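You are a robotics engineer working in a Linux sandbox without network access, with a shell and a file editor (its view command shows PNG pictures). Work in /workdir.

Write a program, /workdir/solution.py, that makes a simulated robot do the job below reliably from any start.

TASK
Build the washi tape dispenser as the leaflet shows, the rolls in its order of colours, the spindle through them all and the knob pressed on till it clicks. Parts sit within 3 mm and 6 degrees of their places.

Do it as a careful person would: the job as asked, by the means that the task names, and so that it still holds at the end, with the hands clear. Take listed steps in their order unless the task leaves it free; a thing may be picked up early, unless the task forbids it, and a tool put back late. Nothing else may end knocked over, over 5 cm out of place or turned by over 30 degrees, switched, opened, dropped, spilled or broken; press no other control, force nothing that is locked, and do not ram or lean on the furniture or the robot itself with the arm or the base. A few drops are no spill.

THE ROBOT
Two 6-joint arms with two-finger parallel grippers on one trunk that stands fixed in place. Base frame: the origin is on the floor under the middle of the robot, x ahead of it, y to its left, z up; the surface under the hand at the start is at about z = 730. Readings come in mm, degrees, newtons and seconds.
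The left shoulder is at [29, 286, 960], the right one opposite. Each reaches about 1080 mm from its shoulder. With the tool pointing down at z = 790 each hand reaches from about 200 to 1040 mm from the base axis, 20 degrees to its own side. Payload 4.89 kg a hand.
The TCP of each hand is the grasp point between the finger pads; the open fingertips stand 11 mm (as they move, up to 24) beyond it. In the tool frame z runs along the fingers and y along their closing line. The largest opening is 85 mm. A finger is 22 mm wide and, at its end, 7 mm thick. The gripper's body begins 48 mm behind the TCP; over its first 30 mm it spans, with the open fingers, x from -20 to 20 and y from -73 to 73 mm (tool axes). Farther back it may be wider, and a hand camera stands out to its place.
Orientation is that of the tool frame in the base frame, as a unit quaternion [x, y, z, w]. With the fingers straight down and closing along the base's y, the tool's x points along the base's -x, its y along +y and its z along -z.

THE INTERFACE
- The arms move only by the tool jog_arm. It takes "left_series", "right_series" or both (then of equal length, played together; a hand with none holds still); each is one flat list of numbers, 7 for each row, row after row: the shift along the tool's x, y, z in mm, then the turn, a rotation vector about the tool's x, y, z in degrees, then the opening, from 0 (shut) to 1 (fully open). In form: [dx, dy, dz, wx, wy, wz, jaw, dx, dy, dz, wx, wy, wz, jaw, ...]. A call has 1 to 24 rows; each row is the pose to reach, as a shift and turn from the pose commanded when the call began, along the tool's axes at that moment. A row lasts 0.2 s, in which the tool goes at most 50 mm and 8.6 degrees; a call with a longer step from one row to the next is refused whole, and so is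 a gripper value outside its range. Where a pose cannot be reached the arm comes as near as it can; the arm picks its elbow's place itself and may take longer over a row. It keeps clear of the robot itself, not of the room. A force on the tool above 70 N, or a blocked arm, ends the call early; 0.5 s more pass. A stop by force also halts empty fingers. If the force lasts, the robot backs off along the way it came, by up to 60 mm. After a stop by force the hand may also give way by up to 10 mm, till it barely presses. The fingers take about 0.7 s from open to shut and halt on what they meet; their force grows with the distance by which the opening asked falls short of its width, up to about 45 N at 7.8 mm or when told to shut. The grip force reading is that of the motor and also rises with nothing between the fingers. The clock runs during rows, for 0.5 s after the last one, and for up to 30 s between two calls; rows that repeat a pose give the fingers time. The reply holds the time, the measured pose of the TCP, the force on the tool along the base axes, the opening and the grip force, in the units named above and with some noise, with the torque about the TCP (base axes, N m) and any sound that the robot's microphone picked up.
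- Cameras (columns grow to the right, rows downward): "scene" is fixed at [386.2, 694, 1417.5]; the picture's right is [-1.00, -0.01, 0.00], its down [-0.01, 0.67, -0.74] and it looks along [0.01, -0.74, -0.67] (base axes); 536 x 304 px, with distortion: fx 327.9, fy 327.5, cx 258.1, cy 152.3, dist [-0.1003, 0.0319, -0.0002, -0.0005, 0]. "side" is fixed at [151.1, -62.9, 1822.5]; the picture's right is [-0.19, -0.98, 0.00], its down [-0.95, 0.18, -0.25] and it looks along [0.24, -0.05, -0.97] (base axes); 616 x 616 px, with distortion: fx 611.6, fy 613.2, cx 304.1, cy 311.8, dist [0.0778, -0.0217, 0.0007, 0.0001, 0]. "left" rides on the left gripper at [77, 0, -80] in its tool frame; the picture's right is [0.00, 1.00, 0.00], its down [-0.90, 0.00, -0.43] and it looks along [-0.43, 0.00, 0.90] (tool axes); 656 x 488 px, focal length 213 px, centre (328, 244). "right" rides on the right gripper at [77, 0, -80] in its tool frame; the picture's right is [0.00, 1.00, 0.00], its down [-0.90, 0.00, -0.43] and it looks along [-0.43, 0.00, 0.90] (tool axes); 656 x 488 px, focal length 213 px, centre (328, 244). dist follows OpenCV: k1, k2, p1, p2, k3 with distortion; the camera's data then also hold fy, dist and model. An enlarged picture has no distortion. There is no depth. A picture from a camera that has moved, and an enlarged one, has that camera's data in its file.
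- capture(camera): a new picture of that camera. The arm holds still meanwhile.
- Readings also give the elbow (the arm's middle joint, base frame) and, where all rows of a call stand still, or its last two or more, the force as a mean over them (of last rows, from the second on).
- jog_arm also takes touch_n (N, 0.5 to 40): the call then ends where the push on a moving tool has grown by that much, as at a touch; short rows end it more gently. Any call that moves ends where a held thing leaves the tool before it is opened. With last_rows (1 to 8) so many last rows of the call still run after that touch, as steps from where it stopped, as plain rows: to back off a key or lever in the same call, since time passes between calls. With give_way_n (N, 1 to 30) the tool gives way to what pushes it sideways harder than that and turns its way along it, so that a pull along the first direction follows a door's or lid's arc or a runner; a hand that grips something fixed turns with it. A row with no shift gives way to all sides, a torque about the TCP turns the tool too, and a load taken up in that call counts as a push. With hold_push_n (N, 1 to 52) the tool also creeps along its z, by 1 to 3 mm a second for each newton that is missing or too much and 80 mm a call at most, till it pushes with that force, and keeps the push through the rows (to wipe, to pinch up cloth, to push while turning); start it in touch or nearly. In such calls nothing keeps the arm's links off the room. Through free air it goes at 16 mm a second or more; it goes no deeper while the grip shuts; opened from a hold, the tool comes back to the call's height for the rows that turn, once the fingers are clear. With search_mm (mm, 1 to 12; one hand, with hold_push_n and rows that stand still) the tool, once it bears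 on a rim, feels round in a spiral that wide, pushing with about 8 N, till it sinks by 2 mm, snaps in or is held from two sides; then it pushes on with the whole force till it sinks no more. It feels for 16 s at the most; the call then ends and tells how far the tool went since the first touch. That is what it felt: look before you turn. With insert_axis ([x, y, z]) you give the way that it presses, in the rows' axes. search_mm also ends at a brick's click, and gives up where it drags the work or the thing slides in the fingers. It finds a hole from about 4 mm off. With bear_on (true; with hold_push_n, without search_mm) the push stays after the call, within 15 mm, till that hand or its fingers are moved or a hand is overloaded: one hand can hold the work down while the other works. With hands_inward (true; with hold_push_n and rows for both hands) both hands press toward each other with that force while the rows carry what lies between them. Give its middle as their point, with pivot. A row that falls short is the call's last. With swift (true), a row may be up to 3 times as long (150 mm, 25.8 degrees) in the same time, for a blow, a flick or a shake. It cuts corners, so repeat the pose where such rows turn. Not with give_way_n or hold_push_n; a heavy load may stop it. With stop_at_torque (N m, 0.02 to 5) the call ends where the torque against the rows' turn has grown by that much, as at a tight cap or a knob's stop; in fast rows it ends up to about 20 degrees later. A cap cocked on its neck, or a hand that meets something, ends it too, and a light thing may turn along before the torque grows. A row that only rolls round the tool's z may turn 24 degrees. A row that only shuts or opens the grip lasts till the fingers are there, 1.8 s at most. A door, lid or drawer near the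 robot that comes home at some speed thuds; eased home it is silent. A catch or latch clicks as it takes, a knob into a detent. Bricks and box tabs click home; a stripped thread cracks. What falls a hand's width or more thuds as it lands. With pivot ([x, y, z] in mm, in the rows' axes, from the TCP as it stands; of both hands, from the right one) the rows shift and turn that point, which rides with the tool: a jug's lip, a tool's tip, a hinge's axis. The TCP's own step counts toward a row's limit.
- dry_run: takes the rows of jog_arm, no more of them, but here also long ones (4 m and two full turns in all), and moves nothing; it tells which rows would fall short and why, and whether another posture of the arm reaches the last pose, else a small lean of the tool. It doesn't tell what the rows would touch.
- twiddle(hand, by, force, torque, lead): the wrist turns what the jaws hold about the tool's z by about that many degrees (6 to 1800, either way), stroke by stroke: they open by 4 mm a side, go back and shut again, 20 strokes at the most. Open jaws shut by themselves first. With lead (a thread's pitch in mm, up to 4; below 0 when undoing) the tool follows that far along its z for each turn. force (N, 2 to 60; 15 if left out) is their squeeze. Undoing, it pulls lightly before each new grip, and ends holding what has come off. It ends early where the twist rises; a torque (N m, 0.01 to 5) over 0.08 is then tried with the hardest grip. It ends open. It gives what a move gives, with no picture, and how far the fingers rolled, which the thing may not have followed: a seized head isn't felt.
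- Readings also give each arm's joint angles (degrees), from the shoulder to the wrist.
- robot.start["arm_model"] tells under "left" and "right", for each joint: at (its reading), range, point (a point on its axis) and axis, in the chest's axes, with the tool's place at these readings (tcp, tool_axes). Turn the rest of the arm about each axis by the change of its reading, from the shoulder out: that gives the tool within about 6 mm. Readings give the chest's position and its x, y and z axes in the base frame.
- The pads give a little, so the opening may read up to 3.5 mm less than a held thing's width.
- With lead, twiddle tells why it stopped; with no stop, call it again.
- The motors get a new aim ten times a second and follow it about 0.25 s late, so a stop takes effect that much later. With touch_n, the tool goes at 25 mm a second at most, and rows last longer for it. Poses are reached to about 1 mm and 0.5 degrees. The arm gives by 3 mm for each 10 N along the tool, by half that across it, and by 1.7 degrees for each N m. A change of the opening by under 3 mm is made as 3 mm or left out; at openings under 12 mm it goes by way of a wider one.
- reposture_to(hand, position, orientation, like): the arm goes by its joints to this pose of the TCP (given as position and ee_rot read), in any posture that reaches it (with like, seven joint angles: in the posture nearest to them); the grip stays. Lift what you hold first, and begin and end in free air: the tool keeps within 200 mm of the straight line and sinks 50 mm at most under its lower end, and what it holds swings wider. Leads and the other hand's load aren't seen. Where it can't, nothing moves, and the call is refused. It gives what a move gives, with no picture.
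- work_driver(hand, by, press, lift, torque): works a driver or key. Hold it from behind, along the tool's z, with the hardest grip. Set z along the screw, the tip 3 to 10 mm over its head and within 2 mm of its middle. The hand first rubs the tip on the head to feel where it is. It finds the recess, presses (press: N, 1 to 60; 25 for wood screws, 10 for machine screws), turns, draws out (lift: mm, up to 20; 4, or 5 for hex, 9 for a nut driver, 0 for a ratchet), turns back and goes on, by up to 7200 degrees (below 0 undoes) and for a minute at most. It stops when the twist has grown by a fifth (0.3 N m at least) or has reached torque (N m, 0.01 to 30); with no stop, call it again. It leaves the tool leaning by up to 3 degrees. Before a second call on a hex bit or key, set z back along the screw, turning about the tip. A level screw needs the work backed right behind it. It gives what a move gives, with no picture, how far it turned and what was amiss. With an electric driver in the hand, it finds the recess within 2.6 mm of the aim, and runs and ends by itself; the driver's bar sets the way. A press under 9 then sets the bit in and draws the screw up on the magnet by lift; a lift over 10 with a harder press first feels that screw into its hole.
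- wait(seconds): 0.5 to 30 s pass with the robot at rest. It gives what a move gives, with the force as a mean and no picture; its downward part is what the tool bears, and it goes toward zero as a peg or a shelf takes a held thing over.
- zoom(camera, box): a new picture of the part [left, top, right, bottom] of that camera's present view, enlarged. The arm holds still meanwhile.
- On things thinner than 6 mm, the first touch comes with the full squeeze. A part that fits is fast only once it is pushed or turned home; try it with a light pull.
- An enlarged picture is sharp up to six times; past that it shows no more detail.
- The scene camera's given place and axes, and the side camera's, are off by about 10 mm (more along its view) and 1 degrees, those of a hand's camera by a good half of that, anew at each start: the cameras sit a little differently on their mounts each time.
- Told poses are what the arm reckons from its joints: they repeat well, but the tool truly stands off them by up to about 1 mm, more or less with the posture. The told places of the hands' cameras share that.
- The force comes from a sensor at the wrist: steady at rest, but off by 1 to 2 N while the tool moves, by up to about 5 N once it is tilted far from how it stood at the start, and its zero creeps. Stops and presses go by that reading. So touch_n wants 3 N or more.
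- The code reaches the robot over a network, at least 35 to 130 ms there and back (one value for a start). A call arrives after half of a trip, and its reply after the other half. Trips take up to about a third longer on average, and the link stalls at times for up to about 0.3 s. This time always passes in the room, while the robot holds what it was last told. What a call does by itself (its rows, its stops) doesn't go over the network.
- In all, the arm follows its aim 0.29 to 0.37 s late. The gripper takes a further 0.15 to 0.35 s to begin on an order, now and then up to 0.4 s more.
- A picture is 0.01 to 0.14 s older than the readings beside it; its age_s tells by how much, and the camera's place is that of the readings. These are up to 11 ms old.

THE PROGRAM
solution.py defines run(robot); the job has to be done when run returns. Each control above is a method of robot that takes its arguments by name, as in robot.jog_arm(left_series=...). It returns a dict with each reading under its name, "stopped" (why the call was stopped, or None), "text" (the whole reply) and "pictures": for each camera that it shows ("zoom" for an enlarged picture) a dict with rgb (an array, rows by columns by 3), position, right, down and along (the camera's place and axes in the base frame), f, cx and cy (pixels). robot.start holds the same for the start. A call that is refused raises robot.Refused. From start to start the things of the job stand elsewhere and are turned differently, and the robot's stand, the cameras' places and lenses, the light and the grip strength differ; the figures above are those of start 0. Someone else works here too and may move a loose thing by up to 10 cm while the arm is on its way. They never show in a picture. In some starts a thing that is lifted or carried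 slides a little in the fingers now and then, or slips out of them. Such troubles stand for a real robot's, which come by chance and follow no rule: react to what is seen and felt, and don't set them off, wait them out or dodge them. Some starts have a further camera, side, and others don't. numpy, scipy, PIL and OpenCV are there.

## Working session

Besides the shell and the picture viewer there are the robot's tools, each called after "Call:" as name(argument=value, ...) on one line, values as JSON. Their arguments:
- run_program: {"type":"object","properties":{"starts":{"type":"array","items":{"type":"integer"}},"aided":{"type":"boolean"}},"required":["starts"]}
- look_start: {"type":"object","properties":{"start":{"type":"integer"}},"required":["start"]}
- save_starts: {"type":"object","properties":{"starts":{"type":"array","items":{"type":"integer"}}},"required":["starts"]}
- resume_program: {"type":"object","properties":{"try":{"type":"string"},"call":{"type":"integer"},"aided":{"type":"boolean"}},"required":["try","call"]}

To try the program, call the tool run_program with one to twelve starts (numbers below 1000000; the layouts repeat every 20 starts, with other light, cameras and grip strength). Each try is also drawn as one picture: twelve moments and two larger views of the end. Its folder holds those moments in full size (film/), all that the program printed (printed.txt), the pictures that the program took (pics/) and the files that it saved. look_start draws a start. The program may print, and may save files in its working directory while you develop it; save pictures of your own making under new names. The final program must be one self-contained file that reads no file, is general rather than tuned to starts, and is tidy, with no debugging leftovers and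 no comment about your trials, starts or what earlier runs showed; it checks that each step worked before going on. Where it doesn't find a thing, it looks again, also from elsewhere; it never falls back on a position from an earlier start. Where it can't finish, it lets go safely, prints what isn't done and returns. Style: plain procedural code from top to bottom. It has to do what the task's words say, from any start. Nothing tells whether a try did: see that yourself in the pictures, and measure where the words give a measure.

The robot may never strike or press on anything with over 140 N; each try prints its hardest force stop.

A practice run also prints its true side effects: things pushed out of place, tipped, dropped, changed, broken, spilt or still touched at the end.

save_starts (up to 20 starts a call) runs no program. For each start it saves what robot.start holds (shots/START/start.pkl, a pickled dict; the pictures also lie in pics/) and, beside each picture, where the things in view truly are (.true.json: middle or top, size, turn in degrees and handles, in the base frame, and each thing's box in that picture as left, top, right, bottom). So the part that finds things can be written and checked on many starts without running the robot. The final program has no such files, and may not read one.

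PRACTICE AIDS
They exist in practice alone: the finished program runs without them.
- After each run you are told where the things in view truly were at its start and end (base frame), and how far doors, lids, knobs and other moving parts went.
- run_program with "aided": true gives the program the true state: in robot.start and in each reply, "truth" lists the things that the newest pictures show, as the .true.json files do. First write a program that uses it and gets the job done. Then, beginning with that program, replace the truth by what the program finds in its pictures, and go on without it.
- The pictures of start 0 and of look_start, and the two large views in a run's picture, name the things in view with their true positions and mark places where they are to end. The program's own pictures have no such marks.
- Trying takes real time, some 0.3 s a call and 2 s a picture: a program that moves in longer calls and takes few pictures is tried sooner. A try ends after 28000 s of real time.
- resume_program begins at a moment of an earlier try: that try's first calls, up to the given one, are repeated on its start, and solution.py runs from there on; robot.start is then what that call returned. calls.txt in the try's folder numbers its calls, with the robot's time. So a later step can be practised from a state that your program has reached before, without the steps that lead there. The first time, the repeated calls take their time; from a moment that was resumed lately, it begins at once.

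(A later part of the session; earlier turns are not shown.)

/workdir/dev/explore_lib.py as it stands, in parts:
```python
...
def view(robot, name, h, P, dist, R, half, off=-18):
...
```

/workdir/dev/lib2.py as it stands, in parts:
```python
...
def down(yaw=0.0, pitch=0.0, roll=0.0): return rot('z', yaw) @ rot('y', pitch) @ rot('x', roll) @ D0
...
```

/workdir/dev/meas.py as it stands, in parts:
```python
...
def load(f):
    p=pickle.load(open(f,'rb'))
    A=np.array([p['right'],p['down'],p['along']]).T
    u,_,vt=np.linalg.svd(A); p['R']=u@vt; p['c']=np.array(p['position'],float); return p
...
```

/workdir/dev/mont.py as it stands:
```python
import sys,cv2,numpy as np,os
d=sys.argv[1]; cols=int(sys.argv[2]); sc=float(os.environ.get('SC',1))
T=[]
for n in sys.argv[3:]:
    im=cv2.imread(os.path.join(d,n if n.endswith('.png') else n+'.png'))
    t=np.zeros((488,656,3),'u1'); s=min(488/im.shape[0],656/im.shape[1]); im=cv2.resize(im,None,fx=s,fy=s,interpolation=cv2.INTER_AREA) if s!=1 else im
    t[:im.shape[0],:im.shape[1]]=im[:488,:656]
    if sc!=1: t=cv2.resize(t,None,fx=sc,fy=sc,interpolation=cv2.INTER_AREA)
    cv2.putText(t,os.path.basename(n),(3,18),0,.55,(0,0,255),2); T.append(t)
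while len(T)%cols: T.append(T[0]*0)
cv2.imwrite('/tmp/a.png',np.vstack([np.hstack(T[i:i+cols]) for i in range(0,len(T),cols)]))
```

View /workdir/runs/009_start0/film.png

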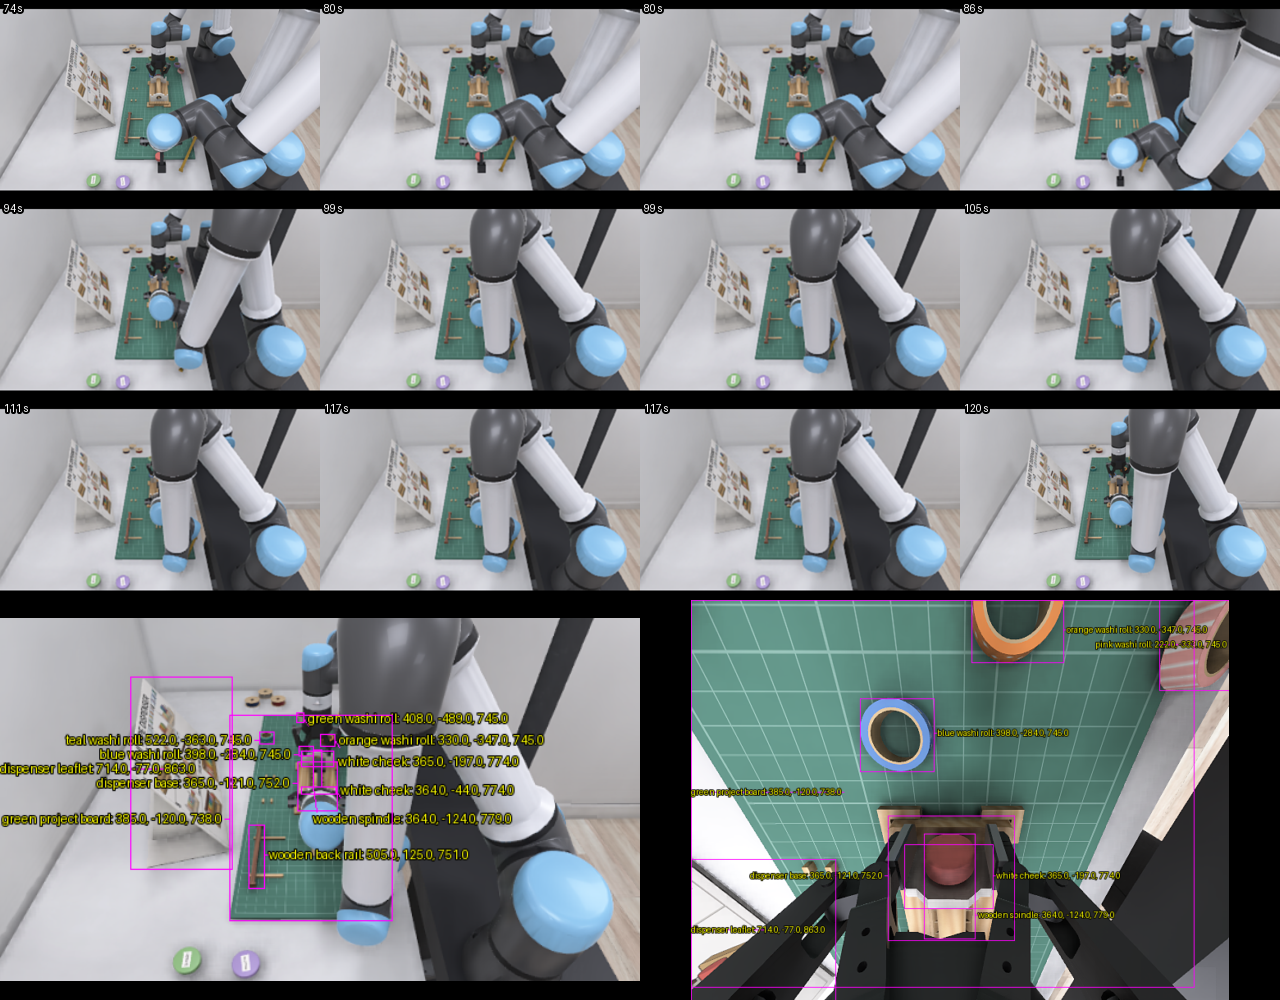

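```bash
cd /workdir && ls runs/005_start0 runs/006_start0 runs/007_start0 | grep png | tr '\n' ' '; SC=0.7 python3 dev/mont.py runs 3 005_start0/h0 005_start0/h2 005_start0/h4 005_start0/h6 005_start0/h7 006_start0/c0 006_start0/c1 007_start0/s1 009_start0/k3
```

```text
film.png h0.png h1.png h2.png h3.png h3s.png h4.png h5.png h6.png h7.png c0.png c1.png film.png k0.png s0.png s1.png s2.png film.png k0.png s0.png s1.png s2.png s3.png s4.png 
```

View /tmp/a.png

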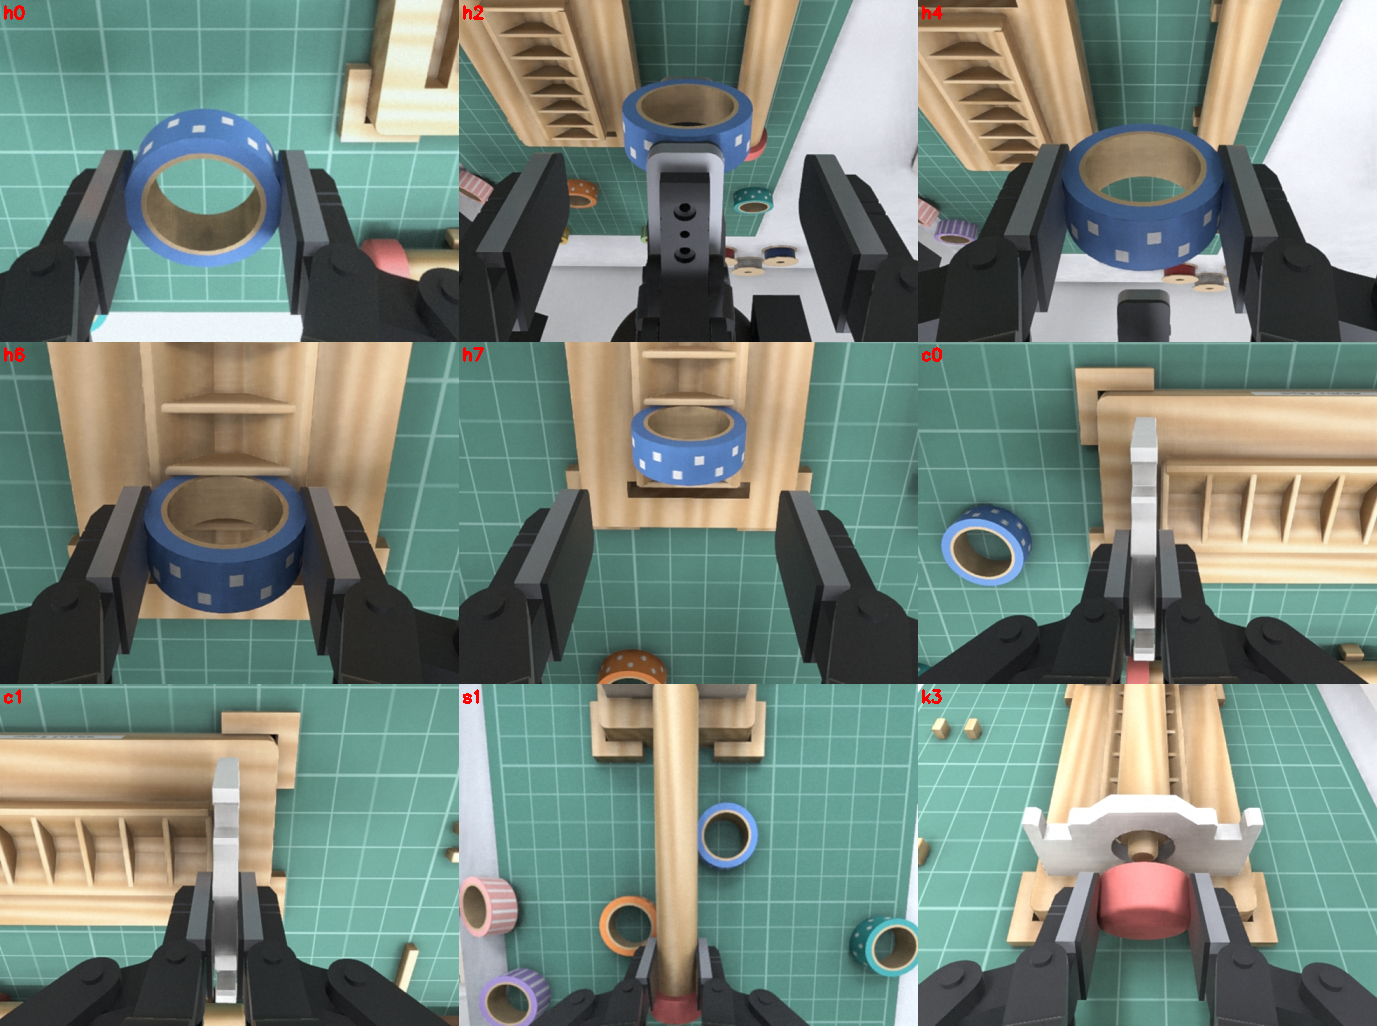

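```bash
cd /workdir && df -h . | tail -1 && du -sh runs/* | tail -3 && cat runs/009_start0/calls.txt | tail -8 | cut -c1-200 && ls runs/009_start0/pics | head -20 && cat > dev/truth.py <<'E'
import re,ast,numpy as np
T={}
for l in open('/workdir/alltruth.txt'):
    if l.startswith('====='): n=int(l.split()[1]); T[n]=[]; continue
    m=re.match(r'\s+(.*?) (\[.*?\]) (\[.*?\]) (\S+) (\S+) (\[.*\])',l)
    T[n].append((m[1],np.array(ast.literal_eval(m[2])),float(m[4]),float(m[5])))
def base(n):
    s=[t for t in T[n] if t[0]=='dispenser base']
    if s: return s[0][1][:2]
    c=[t[1] for t in T[n] if t[0]=='white cheek']
    if len(c)==2: return np.array([max(c[0][0],c[1][0])-5,c[0][1]-220])
    s=[t for t in T[n] if t[0]=='wooden spindle']
    return s[0][1][:2]-[130,4]
if __name__=='__main__':
  for n in T:
    b=base(n); rl=[t[1][:2] for t in T[n] if 'roll' in t[0]]
    lf=[(t[1][:2]-b,t[2]) for t in T[n] if 'leaflet' in t[0]]
    dR=[np.hypot(*(p-[60,-420])) for p in rl]; dL=[np.hypot(*(p-[60,420])) for p in rl]
    print(n,b,'L %.0f R %.0f'%(np.hypot(*(b-[60,420+57])),np.hypot(*(b-[60,-420-57]))),'rolls R %.0f..%.0f'%(min(dR),max(dR)),'relx %.0f..%.0f'%(min(p[0] for p in rl)-b[0],max(p[0] for p in rl)-b[0]),'rely %.0f..%.0f'%(min(p[1] for p in rl)-b[1],max(p[1] for p in rl)-b[1]),lf,[(t[0][:4],(t[1][:2]-b).astype(int).tolist(),t[2],t[3]) for t in T[n] if t[0][:4] in('gold','red ','wood') and 'reel' not in t[0] and 'spindle' not in t[0] and 'tin' not in t[0]])
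E
python3 dev/truth.py
```

```text
/dev/vda        252G  1.8G   80G   3% /
15M	runs/007_start0
13M	runs/008_start0
13M	runs/009_start0
76 112.5 s jog_arm
77 113.3 s jog_arm
78 114.2 s jog_arm
79 115.0 s jog_arm
80 117.1 s jog_arm
81 118.8 s jog_arm
82 119.6 s jog_arm
83 119.7 s zoom
058_left.json
058_left.png
069_zoom.json
069_zoom.png
073_zoom.json
073_zoom.png
075_zoom.json
075_zoom.png
077_zoom.json
077_zoom.png
105_zoom.json
105_zoom.png
0 [ 365. -120.] L 670 R 470 rolls R 179..466 relx -143..157 rely -371..-164 [(array([349.,  43.]), -75.0)] [('gold', [-115, 378], -117.0, 0.0), ('red ', [3, 395], 122.0, 0.0), ('wood', [140, 245], -90.0, 0.0)]
1 [815.  30.] L 877 R 909 rolls R 613..843 relx -149..78 rely -393..26 [] [('gold', [123, 199], 125.0, 5.0), ('red ', [-134, 96], 161.0, 0.0), ('wood', [-42, 387], -98.0, 0.0)]
2 [515.  30.] L 638 R 681 rolls R 400..680 relx -151..147 rely -392..-48 [] [('gold', [29, 413], 177.0, 35.0), ('red ', [-120, 324], 23.0, 0.0), ('wood', [154, 338], -96.0, 4.0)]
3 [ 365. -170.] L 715 R 433 rolls R 196..472 relx -136..157 rely -411..139 [] [('gold', [-22, 394], -19.0, 0.0), ('red ', [-124, 61], 92.0, 0.0), ('wood', [152, 331], 110.0, 0.0)]
4 [465. -20.] L 641 R 611 rolls R 274..599 relx -151..146 rely -371..52 [(array([326.,   0.]), -94.0)] [('gold', [59, 239], 95.0, 0.0), ('red ', [130, 169], 174.0, 0.0), ('wood', [112, 367], 93.0, 4.0)]
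5 [415.  30.] L 571 R 619 rolls R 226..586 relx -133..154 rely -408..-140 [(array([338., -19.]), -98.0)] [('gold', [107, 325], 168.0, 90.0), ('red ', [-104, 92], 180.0, 0.0), ('wood', [-56, 392], -5.0, 0.0)]
6 [715.  30.] L 793 R 828 rolls R 531..836 relx -128..170 rely -405..95 [] [('gold', [90, 245], -90.0, 0.0), ('red ', [-115, 25], -128.0, 0.0), ('wood', [55, 391], 13.0, 0.0)]
7 [715.  30.] L 793 R 828 rolls R 516..861 relx -142..186 rely -391..-200 [] [('gold', [-112, 235], -87.0, 0.0), ('red ', [-127, 358], -70.0, 0.0), ('wood', [173, 330], 33.0, 11.0)]
8 [ 365. -170.] L 715 R 433 rolls R 151..435 relx -154..111 rely -398..-136 [(array([352., -12.]), -97.0)] [('gold', [90, 385], 164.0, 0.0), ('red ', [-31, 317], 91.0, 0.0), ('wood', [140, 245], -90.0, 0.0)]
9 [365. -20.] L 583 R 549 rolls R 242..463 relx -134..91 rely -361..-122 [(array([313., -14.]), -93.0)] [('gold', [-78, 322], 175.0, 0.0), ('red ', [-91, 130], -124.0, 0.0), ('wood', [140, 245], -90.0, 0.0)]
10 [365.  30.] L 541 R 592 rolls R 189..555 relx -146..157 rely -390..-143 [(array([335.,  24.]), -83.0)] [('gold', [90, 245], -90.0, 0.0), ('red ', [85, 384], 18.0, 0.0), ('wood', [-31, 387], 63.0, 0.0)]
11 [465. -70.] L 681 R 574 rolls R 261..565 relx -151..159 rely -413..-61 [(array([340., -47.]), -100.0)] [('gold', [-146, 181], -68.0, 11.0), ('red ', [42, 241], 9.0, 0.0), ('wood', [65, 379], -36.0, 0.0)]
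12 [ 465. -170.] L 763 R 508 rolls R 261..559 relx -150..153 rely -404..47 [(array([306.,   7.]), -91.0)] [('gold', [-123, 372], -87.0, 0.0), ('red ', [-70, 330], 29.0, 0.0), ('wood', [29, 409], 108.0, 5.0)]
13 [715. -70.] L 853 R 771 rolls R 622..815 relx -92..159 rely -383..-58 [] [('gold', [90, 245], -90.0, 0.0), ('red ', [-80, 412], 175.0, 17.0), ('wood', [158, 313], 63.0, 14.0)]
14 [465. -70.] L 681 R 574 rolls R 290..560 relx -151..144 rely -407..-116 [] [('gold', [90, 245], -90.0, 0.0), ('red ', [-91, 349], 69.0, 0.0), ('wood', [152, 349], 73.0, 4.0)]
15 [ 365. -120.] L 670 R 470 rolls R 207..435 relx -112..111 rely -406..-77 [(array([326.,   0.]), -91.0)] [('gold', [90, 245], -90.0, 0.0), ('red ', [85, 399], 100.0, 0.0), ('wood', [140, 245], -90.0, 0.0)]
16 [ 415. -170.] L 738 R 469 rolls R 225..530 relx -131..174 rely -399..52 [(array([349., -11.]), -85.0)] [('gold', [90, 245], -90.0, 0.0), ('red ', [23, 328], -115.0, 0.0), ('wood', [199, 312], 88.0, 90.0)]
17 [415. -70.] L 652 R 540 rolls R 244..489 relx -143..96 rely -407..85 [(array([348., -39.]), -105.0)] [('gold', [102, 301], 82.0, 0.0), ('red ', [-45, 384], -25.0, 0.0), ('wood', [153, 262], 95.0, 3.0)]
18 [ 465. -120.] L 721 R 540 rolls R 260..578 relx -147..162 rely -406..107 [(array([345., -15.]), -91.0)] [('gold', [58, 376], -88.0, 0.0), ('red ', [106, 215], -35.0, 0.0), ('wood', [173, 283], -12.0, 23.0)]
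19 [665. -20.] L 783 R 758 rolls R 497..803 relx -153..167 rely -396..24 [] [('gold', [95, 255], -80.0, 0.0), ('red ', [-85, 396], -118.0, 0.0), ('wood', [140, 245], -90.0, 0.0)]
```

```bash
cd /workdir
grep -h "dry\|fall short\|would" runs/00*/printed.txt | head -8 | cut -c1-400; cat runs/009_start0/pics/105_zoom.json; python3 - <<'E'
import cv2,pickle,numpy as np
a=cv2.imread('/workdir/runs/009_start0/pics/105_zoom.png')[:,:,::-1]; b=pickle.load(open('/workdir/runs/009_start0/k5.pkl','rb'))
print(np.abs(a.astype(int)-b['rgb']).max(), {k:v for k,v in b.items() if k!='rgb'})
E
```

```text
   >> ["left hand out of reach, approached as far as the arm can: row 5 (row 5: the arm would meet the robot's body; short by 18.0 mm and 7.0 degrees)", 'stops so far: 1, the hardest at 92 N']
{'stopped': None, 'text': "left hand would fall short: row 1, 2 (row 1: the arm would meet the robot's body; short by 67.0 mm and 0.0 degrees; no clear posture reaches the last pose from here; it does with the tool turned by [20.0, 23.0, 0.0] degrees about the base axes)", 'left hand would fall short': "row 1, 2 (row 1: the arm would meet the robot's body; short by 67.0 mm and 0.0 degrees; no clea
   >> ["left hand out of reach, approached as far as the arm can: row 1 (row 1: the arm would meet the robot's body; short by 1.0 mm and 6.0 degrees)", 'stops so far: 1, the hardest at 92 N']
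{"position": [365.8, 36.8, 926.1], "right": [-1.0, -0.0006, 0.002], "down": [-0.0017, 0.8236, -0.5672], "along": [-0.0012, -0.5672, -0.8236], "f": 485.6, "cx": 328.0, "cy": 214.4, "age_s": 0.027}0 {'position': array([365.8,  36.8, 926.1]), 'right': array([-1.e+00, -6.e-04,  2.e-03]), 'down': array([-0.0017,  0.8236, -0.5672]), 'along': array([-0.0012, -0.5672, -0.8236]), 'f': 485.6, 'cx': 328.0, 'cy': 214.4, 'age_s': 0.027, 'tool': (array([365.2,   6.4, 820.2]), array([[ 0.00386507, -0.999992  , -0.00103228],
       [-0.49859361, -0.00103228, -0.86683525],
       [ 0.86682724,  0.00386507, -0.49859361]])), 'width': 50.0}
```

```bash
cd /workdir && cat > dev/p1_shapes.py <<'E'
"""Builds the washi tape dispenser: cheeks, rolls, spindle, knob, back rail and front bar.

Lengths are mm and angles degrees. A pose is a 4 x 4 matrix in the robot's base frame.
Every part is found in the hand cameras' pictures by fitting a model of its shape.
"""
import itertools

import cv2
import numpy as np
from scipy.ndimage import gaussian_filter1d
from scipy.optimize import least_squares
from scipy.spatial.transform import Rotation

# ---------------------------------------------------------------- poses


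def shift(x=0.0, y=0.0, z=0.0):
    pose = np.eye(4)
    pose[:3, 3] = x, y, z
    return pose


def twist(step):
    """The pose for a shift and a rotation vector."""
    pose = shift(*step[:3])
    pose[:3, :3] = Rotation.from_rotvec(step[3:], degrees=True).as_matrix()
    return pose


def untwist(pose):
    return np.r_[pose[:3, 3], Rotation.from_matrix(pose[:3, :3]).as_rotvec(degrees=True)]


def turn(axis, angle):
    return twist(np.eye(6)[3 + 'xyz'.index(axis)] * angle)


def inverse(pose):
    return np.linalg.inv(pose)


def carry(pose, points):
    return np.asarray(points, float) @ pose[:3, :3].T + pose[:3, 3]


def placed(pose, point):
    """The same orientation at another point."""
    return shift(*(point - pose[:3, 3])) @ pose


def raised(pose, height):
    return shift(z=height) @ pose


def length(vectors):
    return np.linalg.norm(vectors, axis=-1)


def angle_between(a, b):
    return np.degrees(np.arctan2(length(np.cross(a, b)), np.dot(a, b)))


def swing(a, b):
    """The smallest turn that takes direction a to direction b."""
    axis = np.cross(a, b)
    return twist(np.r_[0, 0, 0, axis / max(length(axis), 1e-9) * angle_between(a, b)])


def heading(vector):
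    return np.degrees(np.arctan2(vector[1], vector[0]))


def down(yaw=0.0, lean=0.0):
    """Fingers downward. At yaw 0 the camera is on the robot's side; a lean raises the camera."""
    return turn('z', yaw) @ turn('y', 180 + lean)


UP = np.array([0.0, 0.0, 1.0])

# ---------------------------------------------------------------- shapes

MAP_SCALE = 4
MAP_BORDER = 25


def ring(radius):
    angles = np.linspace(0, 2 * np.pi, 48, endpoint=False)
    return radius * np.c_[np.cos(angles), np.sin(angles)]


def box(u0, u1, v0, v1):
    return np.array([(u0, v0), (u1, v0), (u1, v1), (u0, v1)], float)


def mirrored(half):
    """An outline from its right half, listed from the bottom up."""
    return np.vstack([half, np.array(half)[::-1] * [-1, 1]])


def prism(colour, axis, low, high, outline, *holes):
    """An anticlockwise outline with holes, drawn out along an axis, with a map of distances to it."""
    loops = [np.array(outline, float)] + [hole[::-1] for hole in holes]
    origin = loops[0].min(0) - MAP_BORDER
    width, height = ((np.ptp(loops[0], axis=0) + 2 * MAP_BORDER) * MAP_SCALE).astype(int)
    mask = np.zeros((height, width), np.uint8)
    for index, loop in enumerate(loops):
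        cv2.fillPoly(mask, [np.round((loop - origin) * MAP_SCALE).astype(np.int32)], int(index == 0))
    distance = cv2.distanceTransform(1 - mask, cv2.DIST_L2, 5) - cv2.distanceTransform(mask, cv2.DIST_L2, 5)
    order = {'x': [1, 2, 0], 'y': [0, 2, 1], 'z': [0, 1, 2]}[axis]
    return dict(colour=colour, order=order, low=low, high=high, loops=loops, origin=origin, map=distance / MAP_SCALE)


def gap(prisms, points):
    """The distance of points from a solid, below zero inside; it is capped far from the solid."""
    nearest = np.full(points.shape[:-1], float(MAP_BORDER))
    for piece in prisms:
        u, v, w = (points[..., index] for index in piece['order'])
        rows, columns = piece['map'].shape
        across = piece['map'][((v - piece['origin'][1]) * MAP_SCALE + 0.5).clip(0, rows - 1).astype(int),
                              ((u - piece['origin'][0]) * MAP_SCALE + 0.5).clip(0, columns - 1).astype(int)]
        nearest = np.minimum(nearest, np.maximum(across, np.maximum(piece['low'] - w, w - piece['high'])))
    return nearest


def spread(low, high, spacing):
    count = max(1, round((high - low) / spacing))
    return low + (np.arange(count) + 0.5) * (high - low) / count


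def solid(spacing, *prisms):
    """A shape made of prisms, with samples on its edges and on its faces.

    An edge sample is a point, the edge's direction and the normals of the two faces that meet there.
    A face sample is a point and its normal.
    """
    edges, faces, colours = [], [], []
    for piece in prisms:
        low, high, own_edges, own_faces = piece['low'], piece['high'], [], []
        for loop in piece['loops']:
            sides = np.roll(loop, -1, 0) - loop
            along = np.c_[sides / length(sides)[:, None], np.zeros(len(loop))]
            outward = np.cross(along, UP)
            for i, corner in enumerate(loop):
                for w in spread(low, high, spacing):
                    own_edges.append([(*corner, w), UP, outward[i - 1], outward[i]])
                for s in spread(0, length(sides[i]), spacing):
                    point = corner + s * along[i, :2]
                    own_edges += [[(*point, low), along[i], outward[i], -UP], [(*point, high), along[i], outward[i], UP]]
                    own_faces += [[(*point, w), outward[i]] for w in spread(low, high, spacing)]
        (u0, v0), (u1, v1) = piece['loops'][0].min(0), piece['loops'][0].max(0)
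        for point in itertools.product(spread(u0, u1, spacing), spread(v0, v1, spacing)):
            if piece['map'][tuple(((point - piece['origin']) * MAP_SCALE).astype(int)[::-1])] < -0.5:
                own_faces += [[(*point, low), -UP], [(*point, high), UP]]
        back = np.argsort(piece['order'])
        edges.append(np.array(own_edges)[..., back])
        faces.append(np.array(own_faces)[..., back])
        colours += [piece['colour']] * len(own_faces)
    edges, faces = np.vstack(edges), np.vstack(faces)
    bare_edges = gap(prisms, edges[:, 0] + 0.6 * (edges[:, 2] + edges[:, 3])) > 0
    bare_faces = gap(prisms, faces[:, 0] + 0.8 * faces[:, 1]) > 0
    return dict(prisms=prisms, edges=edges[bare_edges], faces=faces[bare_faces], colours=np.array(colours)[bare_faces],
                radius=length(edges[:, 0]).max())


def roll_shape(colour):
    return solid(2.5, prism(colour, 'z', -7.5, 7.5, ring(21.5), ring(16.9)),
                 prism('wood', 'z', -7.5, 7.5, ring(16.9), ring(15.4)))


def bar_shape(colour):
    return solid(3, prism(colour, 'z', -6, 6, mirrored([(8, -87.5), (8, -82.5), (5, -82.5), (5, 82.5), (8, 82.5), (8, 87.5)])))


MAT_Z, TABLE_Z = 738.0, 730.0
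MAT_CENTRE, MAT_HALF = np.array([20.0, 0.0]), np.array([160.0, 400.0])
AXIS_HEIGHT, SLOT_Y, POCKET_PITCH, NOTCH_X, BAR_HEIGHT = 40.5, 76.5, 19.1, 33.0, 53.0
ROLLS = ('pink', 'orange', 'yellow', 'green', 'teal', 'blue', 'purple')

SHAPES = {colour: roll_shape(colour) for colour in ROLLS}
SHAPES['rail'], SHAPES['bar'] = bar_shape('brown'), bar_shape('gold')
SHAPES['knob'] = solid(2.5, prism('red', 'z', -8, 8, ring(17)))
SHAPES['spindle'] = solid(4, prism('red', 'z', -93, -78.4, ring(17)), prism('wood', 'z', -78.4, 81.5, ring(12)),
                          prism('wood', 'z', 81.5, 92.6, ring(6)))
SHAPES['cheek'] = solid(3, prism('white', 'y', -4, 4, mirrored(
    [(26, 0), (28, 2), (28, 10), (44, 10), (44, 50), (39.7, 50), (38.5, 48.8), (38.5, 40), (27.5, 40), (27.5, 48.8),
     (26.3, 50), (20, 50), (12, 57)]) - [0, 33.5], ring(13)))
SHAPES['base'] = solid(
    4, prism('wood', 'z', 0, 17.2, mirrored([(44, -98), (48.2, -96.2), (50, -92), (50, 92), (48.2, 96.2), (44, 98)]),
             box(-28.5, 28.5, -81, -72), box(-28.5, 28.5, 72, 81)),
    prism('wood', 'y', -68, 68, mirrored([(22.3, 15), (22.3, 28), (19.6, 28), (4.2, 17.2)])),
    *[prism('wood', 'y', y - 1.2, y + 1.2, box(-19, 19, 16, 26.7)) for y in POCKET_PITCH * np.arange(-3.5, 4)])

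FINGER = [prism('black', 'x', -11, 11, [(0, -75), (34, -75), (34, -46), (15, -22), (7, -8), (7, 0), (0, 0)]),
          prism('black', 'x', -20, 20, [(0, -75), (30, -75), (30, -46), (6, -46)])]
PALM = solid(14, prism('black', 'x', -20, 20, box(-73, 73, -78, -42)), prism('black', 'z', -300, -78, box(-45, 45, -45, 45)),
             prism('black', 'y', -22, 22, [(45, -112), (106, -112), (106, -92), (96, -71), (45, -71)]))
FINGER_POINTS = solid(7, *FINGER)['edges'][:, 0]


def tip_reach(width):
    """How far the fingertips stand beyond the TCP at an opening."""
    return np.interp(width, [0, 20, 43, 60, 85], [24, 23.7, 22, 19, 11])


def finger_poses(width):
    return [turn('z', yaw) @ shift(0, width / 2, tip_reach(width)) for yaw in (0, 180)]


def hand_points(width):
    return np.vstack([PALM['edges'][:, 0]] + [carry(pose, FINGER_POINTS) for pose in finger_poses(width)])


E
cat > dev/p2_motion.py <<'E'
# ---------------------------------------------------------------- what is known

SIDE = {'left': 1, 'right': -1}
OTHER = {'left': 'right', 'right': 'left'}

robot = None      # the interface
reading = {}      # the newest readings
aim = {}          # hand -> the pose last commanded
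opening = {}      # hand -> the opening last commanded
mount = {}        # hand -> the correction of its camera's place
load = {}         # hand -> (name, pose in the tool frame) of the part that it holds
where = {}        # name -> pose of a part at rest; also 'board' and 'base'


class Trouble(Exception):
    """A step did not go as planned; the job is taken up again after a new look."""


def shape_of(name):
    return SHAPES[name.split()[-1]]


def tool(hand):
    pose = shift(*reading[hand + '_position'])
    pose[:3, :3] = Rotation.from_quat(reading[hand + '_ee_rot']).as_matrix()
    return pose


def force(hand):
    return np.array(reading[hand + '_wrist_force'], float)


def on_board(x=0.0, y=0.0, z=0.0):
    return carry(where['board'], [x, y, z])


FIXTURES = [prism('wood', 'z', 0, 9, box(-58, 58, -106, 106)),
            prism('wood', 'z', 0, 13, box(112, 148, -66, 66)),
            prism('wood', 'z', 0, 12, box(-87, -63, 186, 254)), prism('wood', 'z', 0, 12, box(-7, 17, 186, 254)),
            prism('wood', 'z', 0, 7, box(72, 158, 191, 199)), prism('wood', 'z', 0, 7, box(72, 158, 291, 299))]


def floor_height(points):
    """The height of the mat or the table under points."""
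    local = carry(inverse(where['board']), points)
    return np.where((np.abs(local[..., :2] - MAT_CENTRE) < MAT_HALF + 1).all(-1), MAT_Z, TABLE_Z)


def clearance(points, ignore=()):
    """For each set of points, the least distance to the leaflet, the board's fittings and the parts at rest."""
    local = carry(inverse(where['board']), points)
    x, y, z = local[..., 0], local[..., 1], local[..., 2]
    room = np.maximum.reduce([195 + 0.36 * z - x, np.abs(y) - 275, z - 265])
    room = np.minimum(room, gap(FIXTURES, local))
    for name, pose in where.items():
        if name != 'board' and name not in ignore:
            near = length(points - pose[:3, 3]) < shape_of(name)['radius'] + MAP_BORDER
            room[near] = np.minimum(room[near], gap(shape_of(name)['prisms'], carry(inverse(pose), points[near])))
    return room.min(-1)


# ---------------------------------------------------------------- moving


def rows_for(hand, poses):
    rows = [np.r_[untwist(inverse(aim[hand]) @ pose), opening[hand] / 85] for pose in poses]
    return {hand + '_series': [float(value) for value in np.ravel(rows)]}


def jog(hand, poses, **options):
    """Moves through closely spaced poses. Tells whether the arm got to the end."""
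    for first in range(0, len(poses), 20):
        batch, start = poses[first:first + 20], aim[hand]
        reading.update(robot.jog_arm(**rows_for(hand, batch), **options))
        if reading['stopped'] or 'out of reach' in reading['text']:
            aim[hand] = placed(start, tool(hand)[:3, 3]) if 'touch_n' in options else tool(hand)
            return False
        aim[hand] = batch[-1]
    return True


def line(start, goal, stride=40.0, long_way=False):
    """Poses from start to goal: the tool's axis swings the short way while the tool spins about it."""
    tilt = untwist(swing(start[:3, 2], goal[:3, 2]))
    spin = untwist(inverse(twist(tilt) @ start) @ goal)[5]
    spin -= 360 * np.sign(spin) * long_way
    way = goal[:3, 3] - start[:3, 3]
    count = int(max(length(way) / stride, (length(tilt) + abs(spin)) / 8.2)) + 1
    return [placed(twist(tilt * t) @ start @ turn('z', spin * t), start[:3, 3] + way * t)
            for t in np.arange(1, count + 1) / count]


def move(hand, goal, stride=40.0):
    """Moves straight through free air."""
    if not jog(hand, line(aim[hand], goal, stride)):
        raise Trouble('the %s arm was stopped' % hand)


def feel(hand, goal, touch=4.0, stride=4.0):
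    """Moves straight until something is touched. Gives the way that was left."""
    if jog(hand, line(aim[hand], goal, stride), touch_n=touch):
        return 0.0
    return length(goal[:3, 3] - tool(hand)[:3, 3])


def settle(hand, goal):
    """Moves a short way and takes out what the arm's friction leaves over."""
    jog(hand, line(aim[hand], goal, 10) + [goal] * 2)
    for _ in range(3):
        error = untwist(inverse(tool(hand)) @ goal)
        if length(error[:3]) < 0.35 and length(error[3:]) < 0.4:
            break
        aim[hand] = tool(hand)
        jog(hand, [goal] * 2)


def set_jaws(hand, width):
    opening[hand] = width
    reading.update(robot.jog_arm(**rows_for(hand, [aim[hand]])))
    return reading[hand + '_width']


def wrist_offset(hand, pose):
    """The level vector from the arm's first axis to its wrist."""
    return carry(pose, [0, 0, -242])[:2] - [60, 420 * SIDE[hand]]


def awkwardness(hand, pose):
    """A cost that grows near the limits of the arm's reach and of its last joint."""
    offset = wrist_offset(hand, pose)
    radius = length(offset)
    outward = angle_between(pose[:3, 0], np.r_[-offset, 0])
    return max(0, 310 - radius) + max(0, radius - 880) + max(0, outward - 120)


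def reachable(hand, poses):
    picks = np.unique(np.linspace(0, len(poses) - 1, 24).round().astype(int))
    return 'fall short' not in robot.dry_run(**rows_for(hand, [poses[i] for i in picks]))['text']


def swept_points(hand, poses):
    points = hand_points(max(opening[hand], reading[hand + '_width']))
    if hand in load:
        name, grip = load[hand]
        points = np.vstack([points, carry(grip, shape_of(name)['edges'][::9, 0])])
    return np.array([carry(pose, points) for pose in poses])


def crossing(hand, start, goal, long_way):
    """A level path that bends outward where it would pass too near the arm's own axis."""
    poses = line(start, goal, 30, long_way)
    least = min(330, length(wrist_offset(hand, start)), length(wrist_offset(hand, goal)))
    offsets = [wrist_offset(hand, pose) for pose in poses]
    return [shift(*offset * max(0, least / length(offset) - 1)) @ pose for pose, offset in zip(poses, offsets)]


def travel(hand, goal, then=()):
    """Goes up, across and down to a pose, as low as is safe. Where it can't, it stays and says so."""
    start = aim[hand]
    for long_way in (False, True):
        for height in max(start[2, 3], goal[2, 3]) + np.array([0, 20, 40, 70, 110, 170, 260]):
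            above_start, above_goal = raised(start, height - start[2, 3]), raised(goal, height - goal[2, 3])
            across = crossing(hand, above_start, above_goal, long_way)
            points = swept_points(hand, across)
            if points[..., 2].min() > MAT_Z + 24 and clearance(points).min() > 10:
                path = line(start, above_start)[:-1] + [above_start] * bool(height > start[2, 3] + 1) + across
                path += line(above_goal, goal, 25) * bool(height > goal[2, 3] + 1)
                if not reachable(hand, path + list(then)):
                    break
                if not jog(hand, path):
                    raise Trouble('the %s arm was stopped on its way' % hand)
                return True
    return False


def go(hand, goal, then=()):
    if not travel(hand, goal, then):
        raise Trouble('the %s arm found no way' % hand)


def park(hand):
    rest = shift(430, 470 * SIDE[hand], 960) @ down()
    if length(aim[hand][:3, 3] - rest[:3, 3]) > 5:
        go(hand, rest)


E
cat > dev/p3_camera.py <<'E'
# ---------------------------------------------------------------- pictures

FRAME = np.array([656, 488])
LENS_CENTRE = np.array([77.0, 0.0, -80.0])
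lens = {}         # hand -> its camera's pose in the tool frame, focal length and picture centre


def camera_pose(picture):
    u, _, vt = np.linalg.svd(np.array([picture['right'], picture['down'], picture['along']]).T)
    pose = shift(*picture['position'])
    pose[:3, :3] = u @ vt
    return pose


def project(view, points):
    local = (points - view['pose'][:3, 3]) @ view['pose'][:3, :3]
    return local[..., :2] / np.maximum(local[..., 2:], 1) * view['f'] + view['centre']


def photo(hand, points=None):
    """A picture of a hand's camera, enlarged on the given points."""
    if points is None:
        picture = robot.capture(camera=hand)['pictures'][hand]
        lens[hand] = dict(pose=inverse(tool(hand)) @ camera_pose(picture), f=picture['f'],
                          centre=np.array([picture['cx'], picture['cy']]))
    else:
        pixels = project(dict(lens[hand], pose=tool(hand) @ lens[hand]['pose'] @ mount[hand]), points)
        low, high = pixels.min(0).clip(0, FRAME), pixels.max(0).clip(0, FRAME)
        size = FRAME * np.clip(((high - low) / FRAME).max(), 0.18, 1)
        corner = ((low + high - size) / 2).clip(0, FRAME - size)
        picture = robot.zoom(camera=hand, box=[int(v) for v in np.r_[corner, corner + size].round()])['pictures']['zoom']
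    told = camera_pose(picture)
    return dict(rgb=picture['rgb'].astype(np.float32), told=told, pose=told @ mount[hand], f=picture['f'],
                centre=np.array([picture['cx'], picture['cy']]) - 0.5, hand=hand,
                tool=tool(hand), width=reading[hand + '_width'])


def around(point, radius, height=0.0):
    return point + np.array(list(itertools.product((-radius, radius), (-radius, radius), (-height, height))))


def view_from_above(hand, point, height, yaws=(0, 45, -45, 90, -90)):
    """Brings a hand's camera as nearly over a point as the arm and the leaflet allow."""
    outward = point - [60, 420 * SIDE[hand], point[2]]
    options = []
    for yaw, aside in itertools.product(yaws, np.arange(-5, 6) * 0.1 * height):
        eye = point + UP * height + aside * outward / length(outward)
        pose = shift(*eye) @ down(yaw) @ shift(*-LENS_CENTRE)
        x, _, z = carry(inverse(pose), point) - LENS_CENTRE
        if -0.45 < x / z < 0.2 and clearance(swept_points(hand, [pose]))[0] > 12:
            turning = angle_between(pose[:3, 0], aim[hand][:3, 0])
            options.append((abs(aside) + 3 * awkwardness(hand, pose) + 0.1 * turning, pose))
    for _, pose in sorted(options, key=lambda option: option[0])[:8]:
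        if travel(hand, pose):
            return
    raise Trouble('the %s arm cannot look there' % hand)


E
cat > dev/dbg.py <<'E'


# ==== development wrapper ====
import pickle as _pk, gzip as _gz, traceback as _tb, zlib as _zl
_run = run
class _Rec:
    def __init__(s, r):
        s.r = r; s.start = r.start; s.Refused = r.Refused; s.log = [('start', {}, s.pack(r.start))]; s.n = 0
    def pack(s, rep):
        rep = dict(rep)
        if rep.get('pictures'):
            rep['pictures'] = {k: dict(v, rgb=cv2.imencode('.png', v['rgb'])[1].tobytes()) for k, v in rep['pictures'].items()}
        return rep
    def __getattr__(s, name):
        def call(**kw):
            try: rep = getattr(s.r, name)(**kw)
            except s.r.Refused as e:
                s.log.append((name, kw, {'refused': str(e)})); raise
            s.log.append((name, kw, s.pack(rep)))
            if 'truth' in rep: TRUTH.update({t['name'] + (str(round(t['centre'][0] / 40)) if 'cheek' in t['name'] else ''): t for t in rep['truth']})
            return rep
        return call
TRUTH = {}
def run(r):
    rec = _Rec(r)
    try: _run(rec)
    except Exception: print(_tb.format_exc()[-1500:])
    _pk.dump(rec.log, open('log.pkl', 'wb'))
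E
cat > dev/build.py <<'E'
import sys,glob,os
parts=sys.argv[1:] or sorted(glob.glob('/workdir/dev/p[0-9]_*.py'))
s=''.join(open(p).read() for p in parts)
open('/workdir/dev/sol.py','w').write(s)
if not os.environ.get('FINAL'): s+=open('/workdir/dev/dbg.py').read()
open('/workdir/solution.py','w').write(s); compile(s,'s','exec'); print(len(s.split('\n')),'lines')
E
cat > dev/x_survey.py <<'E'
def run(r):
    global robot
    robot = r; reading.update(r.start)
    import pickle
    V = {}
    for h in SIDE: aim[h] = tool(h); opening[h] = 85; mount[h] = np.eye(4)
    for h in SIDE:
        move(h, raised(aim[h], max(0, 1090 - aim[h][2, 3])))
    for h in sorted(SIDE, key=lambda h: -SIDE[h] * aim[h][1, 3]):
        move(h, shift(400, 250 * SIDE[h], 1170) @ down(0, 15))
    for h in SIDE: V['first ' + h] = photo(h)
    c = [t for n, t in TRUTH.items() if 'base' in n][0]['centre']
    where['board'] = where['base'] = shift(c[0], c[1], MAT_Z)
    park('right')
    for h in ('left', 'right'):
        for yaw in (0, 90, -90):
            try:
                view_from_above(h, on_board(), 200, [yaw])
                V['cal %s %d' % (h, yaw)] = photo(h)
            except Trouble as e: print(yaw, e)
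        V['base ' + h] = photo(h, around(on_board(), 110))
        for y in ([0, 270] if h == 'left' else [-270]):
            view_from_above(h, on_board(-40, y), 310, [0])
            V['wide %d' % y] = photo(h)
        for n, t in list(TRUTH.items()):
            if not any(k in n for k in ('roll', 'knob', 'cheek', 'spindle', 'rail', 'bar')): continue
            if (h == 'right') != ('roll' in n or 'spindle' in n): continue
            p = np.array(t['centre'], float); big = max(t['size']) > 100
            try:
                view_from_above(h, p, 200)
                V[n] = photo(h, around(p, 105 if big else 60, 10)); V[n]['truth'] = t
            except Trouble as e: print(n, e)
        park(h)
    for v in V.values(): v['rgb'] = v['rgb'].astype('u1')
    pickle.dump((V, TRUTH), open('views.pkl', 'wb'))
    print(len(V), reading['time'])
E
python3 dev/build.py dev/p1* dev/p2* dev/p3* dev/x_survey.py && time python3 -c "
import sys; sys.path.insert(0,'dev'); import sol, numpy as np
for k,v in sol.SHAPES.items(): print(k,len(v['edges']),len(v['faces']))
print(len(sol.hand_points(50))); print(np.round(sol.down(0,15),2)); print(np.round(sol.down(90,60),2))"
```

```text
521 lines
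pink 960 748
orange 960 748
yellow 960 748
green 960 748
teal 960 748
blue 960 748
purple 960 748
rail 312 888
bar 312 888
knob 384 584
spindle 2448 2373
cheek 532 1231
base 900 3748
440
[[-0.97  0.   -0.26  0.  ]
 [ 0.    1.    0.    0.  ]
 [ 0.26  0.   -0.97  0.  ]
 [ 0.    0.    0.    1.  ]]
[[-0.   -1.   -0.    0.  ]
 [-0.5   0.   -0.87  0.  ]
 [ 0.87  0.   -0.5   0.  ]
 [ 0.    0.    0.    1.  ]]
real	0m1.148s
user	0m0.940s
sys	0m0.176s
```

```bash
cd /workdir && ls dev && sed -i 's/@ down(0, 15))/@ down(0, -15))/' dev/x_survey.py && sed -i 's/for h in sorted(SIDE, key=lambda h: -SIDE\[h\] \* aim\[h\]\[1, 3\]):/for h in sorted(SIDE, key=lambda h: SIDE[h] * aim[h][1, 3]):/' dev/x_survey.py && python3 dev/build.py dev/p1* dev/p2* dev/p3* dev/x_survey.py && grep ===== alltruth.txt | sed 's/\[.scene.*left.\(, .side.\)\?\]//' | cut -c1-70
```

```text
build.py
cal0.pkl
cal0.py
cal1.pkl
cal1.py
dbg.py
explore_lib.py
lib2.py
m2.py
meas.py
mont.py
p1_shapes.py
p2_motion.py
p3_camera.py
sol.py
truth.py
x_survey.py
521 lines
===== 0  [617.0, 154.3, 1031.6] [547.0, -323.6, 1065.8] [0.0, -0.1, 95
===== 1  [579.5, 238.1, 1080.8] [577.7, -293.8, 998.4] [0.1, 0.1, 960.
===== 2  [573.8, 215.7, 1058.2] [568.9, -255.8, 1009.0] [-0.2, 0.0, 95
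===== 3  [468.5, -77.6, 1062.5] [497.1, -627.5, 1018.4] [0.2, -0.1, 95
===== 4  [623.4, 358.6, 1082.8] [654.2, -266.4, 1060.6] [0.0, -0.0, 96
===== 5  [663.3, 320.9, 987.6] [621.0, -168.3, 995.4] [-0.0, 0.0, 959.
===== 6  [667.9, 245.7, 1003.9] [676.7, -326.2, 1054.3] [0.1, -0.1, 95
===== 7  [562.6, 251.0, 995.6] [533.0, -172.9, 1006.6] [-0.2, 0.1, 959
===== 8  [656.4, -12.9, 979.7] [489.9, -525.2, 1017.4] [-0.1, -0.0, 96
===== 9  [534.9, 167.9, 1063.3] [656.0, -260.2, 1069.6] [-0.1, -0.1, 9
===== 10  [611.8, 401.5, 1053.9] [541.9, -146.1, 1010.7] [0.0, -0.1, 9
===== 11  [633.9, 92.1, 1000.3] [541.0, -421.5, 1080.6] [0.1, 0.2, 959
===== 12  [558.8, 39.7, 1037.1] [639.3, -444.5, 1084.0] [0.0, -0.0, 96
===== 13  [694.4, 212.8, 1005.5] [585.5, -279.6, 1055.2] [-0.1, -0.1, 
===== 14  [554.4, 82.5, 1061.5] [522.8, -385.8, 1052.9] [0.2, 0.0, 959
===== 15  [610.1, 129.3, 983.0] [520.0, -323.1, 1033.7] [-0.2, 0.3, 96
===== 16  [543.2, 135.6, 1051.6] [572.1, -429.1, 1063.9] [0.2, -0.1, 9
===== 17  [574.2, 235.2, 1046.9] [567.9, -211.7, 1033.9] [0.1, 0.1, 96
===== 18  [549.6, 110.2, 1013.1] [547.4, -269.8, 1052.1] [0.1, 0.2, 96
===== 19  [632.2, 280.3, 1010.2] [636.4, -224.4, 986.3] [0.1, -0.1, 95
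```

Call:
run_program(starts=[0,1], aided=true)

```text
start 0: the program ran to its end; ended at 89 s after 83 calls; force stops 0; side effects: none; picture: runs/010_start0/film.png
truly, at the start (base frame, mm): white cheek middle [370.0, 100.0, 766.0], turned 0.0 degrees; white cheek middle [290.0, 100.0, 766.0], turned 0.0 degrees; pink washi roll middle [222.0, -333.0, 745.0], turned 62.0 degrees; orange washi roll middle [330.0, -347.0, 745.0], turned -132.0 degrees; yellow washi roll middle [267.0, -491.0, 745.0], turned 124.0 degrees; green washi roll middle [408.0, -489.0, 745.0], turned 144.0 degrees; teal washi roll middle [522.0, -363.0, 745.0], turned -1.0 degrees; blue washi roll middle [398.0, -284.0, 745.0], turned 2.0 degrees; purple washi roll middle [238.0, -405.0, 745.0], turned 24.0 degrees; wooden spindle middle [495.0, -116.0, 756.0], turned -81.0 degrees; gold front bar middle [250.0, 258.0, 744.0], turned -117.0 degrees; wooden back rail middle [505.0, 125.0, 751.0], turned -90.0 degrees; red end knob middle [368.0, 275.0, 746.0], turned 122.0 degrees; dispenser leaflet middle [714.0, -77.0, 863.0], turned -75.0 degrees; shut green tin middle [607.0, 375.0, 740.0], turned -85.0 degrees; shut purple tin middle [500.0, 380.0, 740.0], turned -78.0 degrees
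truly, at the end (base frame, mm): white cheek middle [370.0, 100.0, 766.0], turned 0.0 degrees; white cheek middle [290.0, 100.0, 766.0], turned 0.0 degrees; pink washi roll middle [222.0, -333.0, 745.0], turned 62.0 degrees; orange washi roll middle [330.0, -347.0, 745.0], turned -132.0 degrees; yellow washi roll middle [267.0, -491.0, 745.0], turned 124.0 degrees; green washi roll middle [408.0, -489.0, 745.0], turned 144.0 degrees; teal washi roll middle [522.0, -363.0, 745.0], turned -1.0 degrees; blue washi roll middle [398.0, -284.0, 745.0], turned 2.0 degrees; purple washi roll middle [238.0, -405.0, 745.0], turned 24.0 degrees; wooden spindle middle [495.0, -116.0, 756.0], turned -81.0 degrees; gold front bar middle [250.0, 258.0, 744.0], turned -117.0 degrees; wooden back rail middle [505.0, 125.0, 751.0], turned -90.0 degrees; red end knob middle [368.0, 275.0, 746.0], turned 122.0 degrees; shut purple tin middle [500.0, 380.0, 740.0], turned -78.0 degrees; shut orange tin middle [558.0, 442.0, 740.0], turned -110.0 degrees; red ribbon reel middle [500.0, -620.0, 739.0], turned -90.0 degrees
26 89.2

start 1: the program ran to its end; ended at 7 s after 6 calls; force stops 0; side effects: none; picture: runs/010_start1/film.png
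truly, at the start (base frame, mm): white cheek middle [820.0, 250.0, 766.0], turned 0.0 degrees; white cheek middle [740.0, 250.0, 766.0], turned 0.0 degrees; pink washi roll middle [710.0, 56.0, 745.0], turned 5.0 degrees; orange washi roll middle [666.0, -325.0, 743.0], turned 116.0 degrees; yellow washi roll middle [870.0, -363.0, 745.0], turned 102.0 degrees; green washi roll middle [726.0, -19.0, 745.0], turned 15.0 degrees; teal washi roll middle [763.0, -121.0, 745.0], turned 131.0 degrees; blue washi roll middle [668.0, -134.0, 744.0], turned -9.0 degrees; purple washi roll middle [893.0, -288.0, 745.0], turned -7.0 degrees; wooden spindle middle [945.0, 34.0, 756.0], turned -86.0 degrees; gold front bar middle [938.0, 229.0, 751.0], turned 125.0 degrees; wooden back rail middle [773.0, 417.0, 744.0], turned -98.0 degrees; red end knob middle [681.0, 126.0, 746.0], turned 161.0 degrees
truly, at the end (base frame, mm): white cheek middle [820.0, 250.0, 766.0], turned 0.0 degrees; white cheek middle [740.0, 250.0, 766.0], turned 0.0 degrees; pink washi roll middle [710.0, 56.0, 745.0], turned 5.0 degrees; orange washi roll middle [666.0, -325.0, 743.0], turned 116.0 degrees; yellow washi roll middle [870.0, -363.0, 745.0], turned 102.0 degrees; green washi roll middle [726.0, -19.0, 745.0], turned 15.0 degrees; teal washi roll middle [763.0, -121.0, 745.0], turned 131.0 degrees; blue washi roll middle [668.0, -134.0, 744.0], turned -9.0 degrees; purple washi roll middle [893.0, -288.0, 745.0], turned -7.0 degrees; wooden spindle middle [945.0, 34.0, 756.0], turned -86.0 degrees; gold front bar middle [938.0, 229.0, 751.0], turned 125.0 degrees; wooden back rail middle [773.0, 417.0, 744.0], turned -98.0 degrees; red end knob middle [681.0, 126.0, 746.0], turned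 161.0 degrees
Traceback (most recent call last):
  File "solution.py", line 518, in run
    try: _run(rec)
         ~~~~^^^^^
  File "solution.py", line 468, in run
    c = [t for n, t in TRUTH.items() if 'base' in n][0]['centre']
        ~~~~~~~~~~~~~~~~~~~~~~~~~~~~~~~~~~~~~~~~~~~~^^^
IndexError: list index out of range
```

```bash
cd /workdir && cat > dev/vm.py <<'E'
import sys,cv2,numpy as np,pickle
def montage(items,cols,sc=0.5,out='/tmp/a.png'):
    T=[]
    for n,im in items:
        im=np.clip(im,0,255).astype('u1')
        if im.ndim==2: im=np.dstack([im]*3)
        W,H=int(656*sc),int(488*sc); t=np.zeros((H,W,3),'u1'); s=min(H/im.shape[0],W/im.shape[1]); im=cv2.resize(im,None,fx=s,fy=s,interpolation=cv2.INTER_AREA)[:H,:W]
        t[:im.shape[0],:im.shape[1]]=im[:,:,::-1]; cv2.putText(t,str(n),(3,14),0,.45,(0,0,255),1); T.append(t)
    while len(T)%cols: T.append(T[0]*0)
    cv2.imwrite(out,np.vstack([np.hstack(T[i:i+cols]) for i in range(0,len(T),cols)]))
if __name__=='__main__':
    V,_=pickle.load(open(sys.argv[1]+'/views.pkl','rb'))
    montage([(k,v['rgb']) for k,v in V.items()],6,0.42)
E
python3 dev/vm.py runs/010_start0; ls runs/010_start1/pics; python3 - <<'E'
import re
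s=open('/workdir/dev/x_survey.py').read()
s=s.replace("""    c = [t for n, t in TRUTH.items() if 'base' in n][0]['centre']
""","""    TRUTH.update({t['name'] + (str(round(t['centre'][0] / 40)) if 'cheek' in t['name'] else ''): t for t in r.start['truth']})
    c = np.array([t for n, t in TRUTH.items() if 'spindle' in n][0]['centre']) - [130, 4, 0]
""")
open('/workdir/dev/x_survey.py','w').write(s)
E
```

```text
000_left.json
000_left.png
000_right.json
000_right.png
000_scene.json
000_scene.png
000_side.json
000_side.png
006_left.json
006_left.png
007_right.json
007_right.png
```

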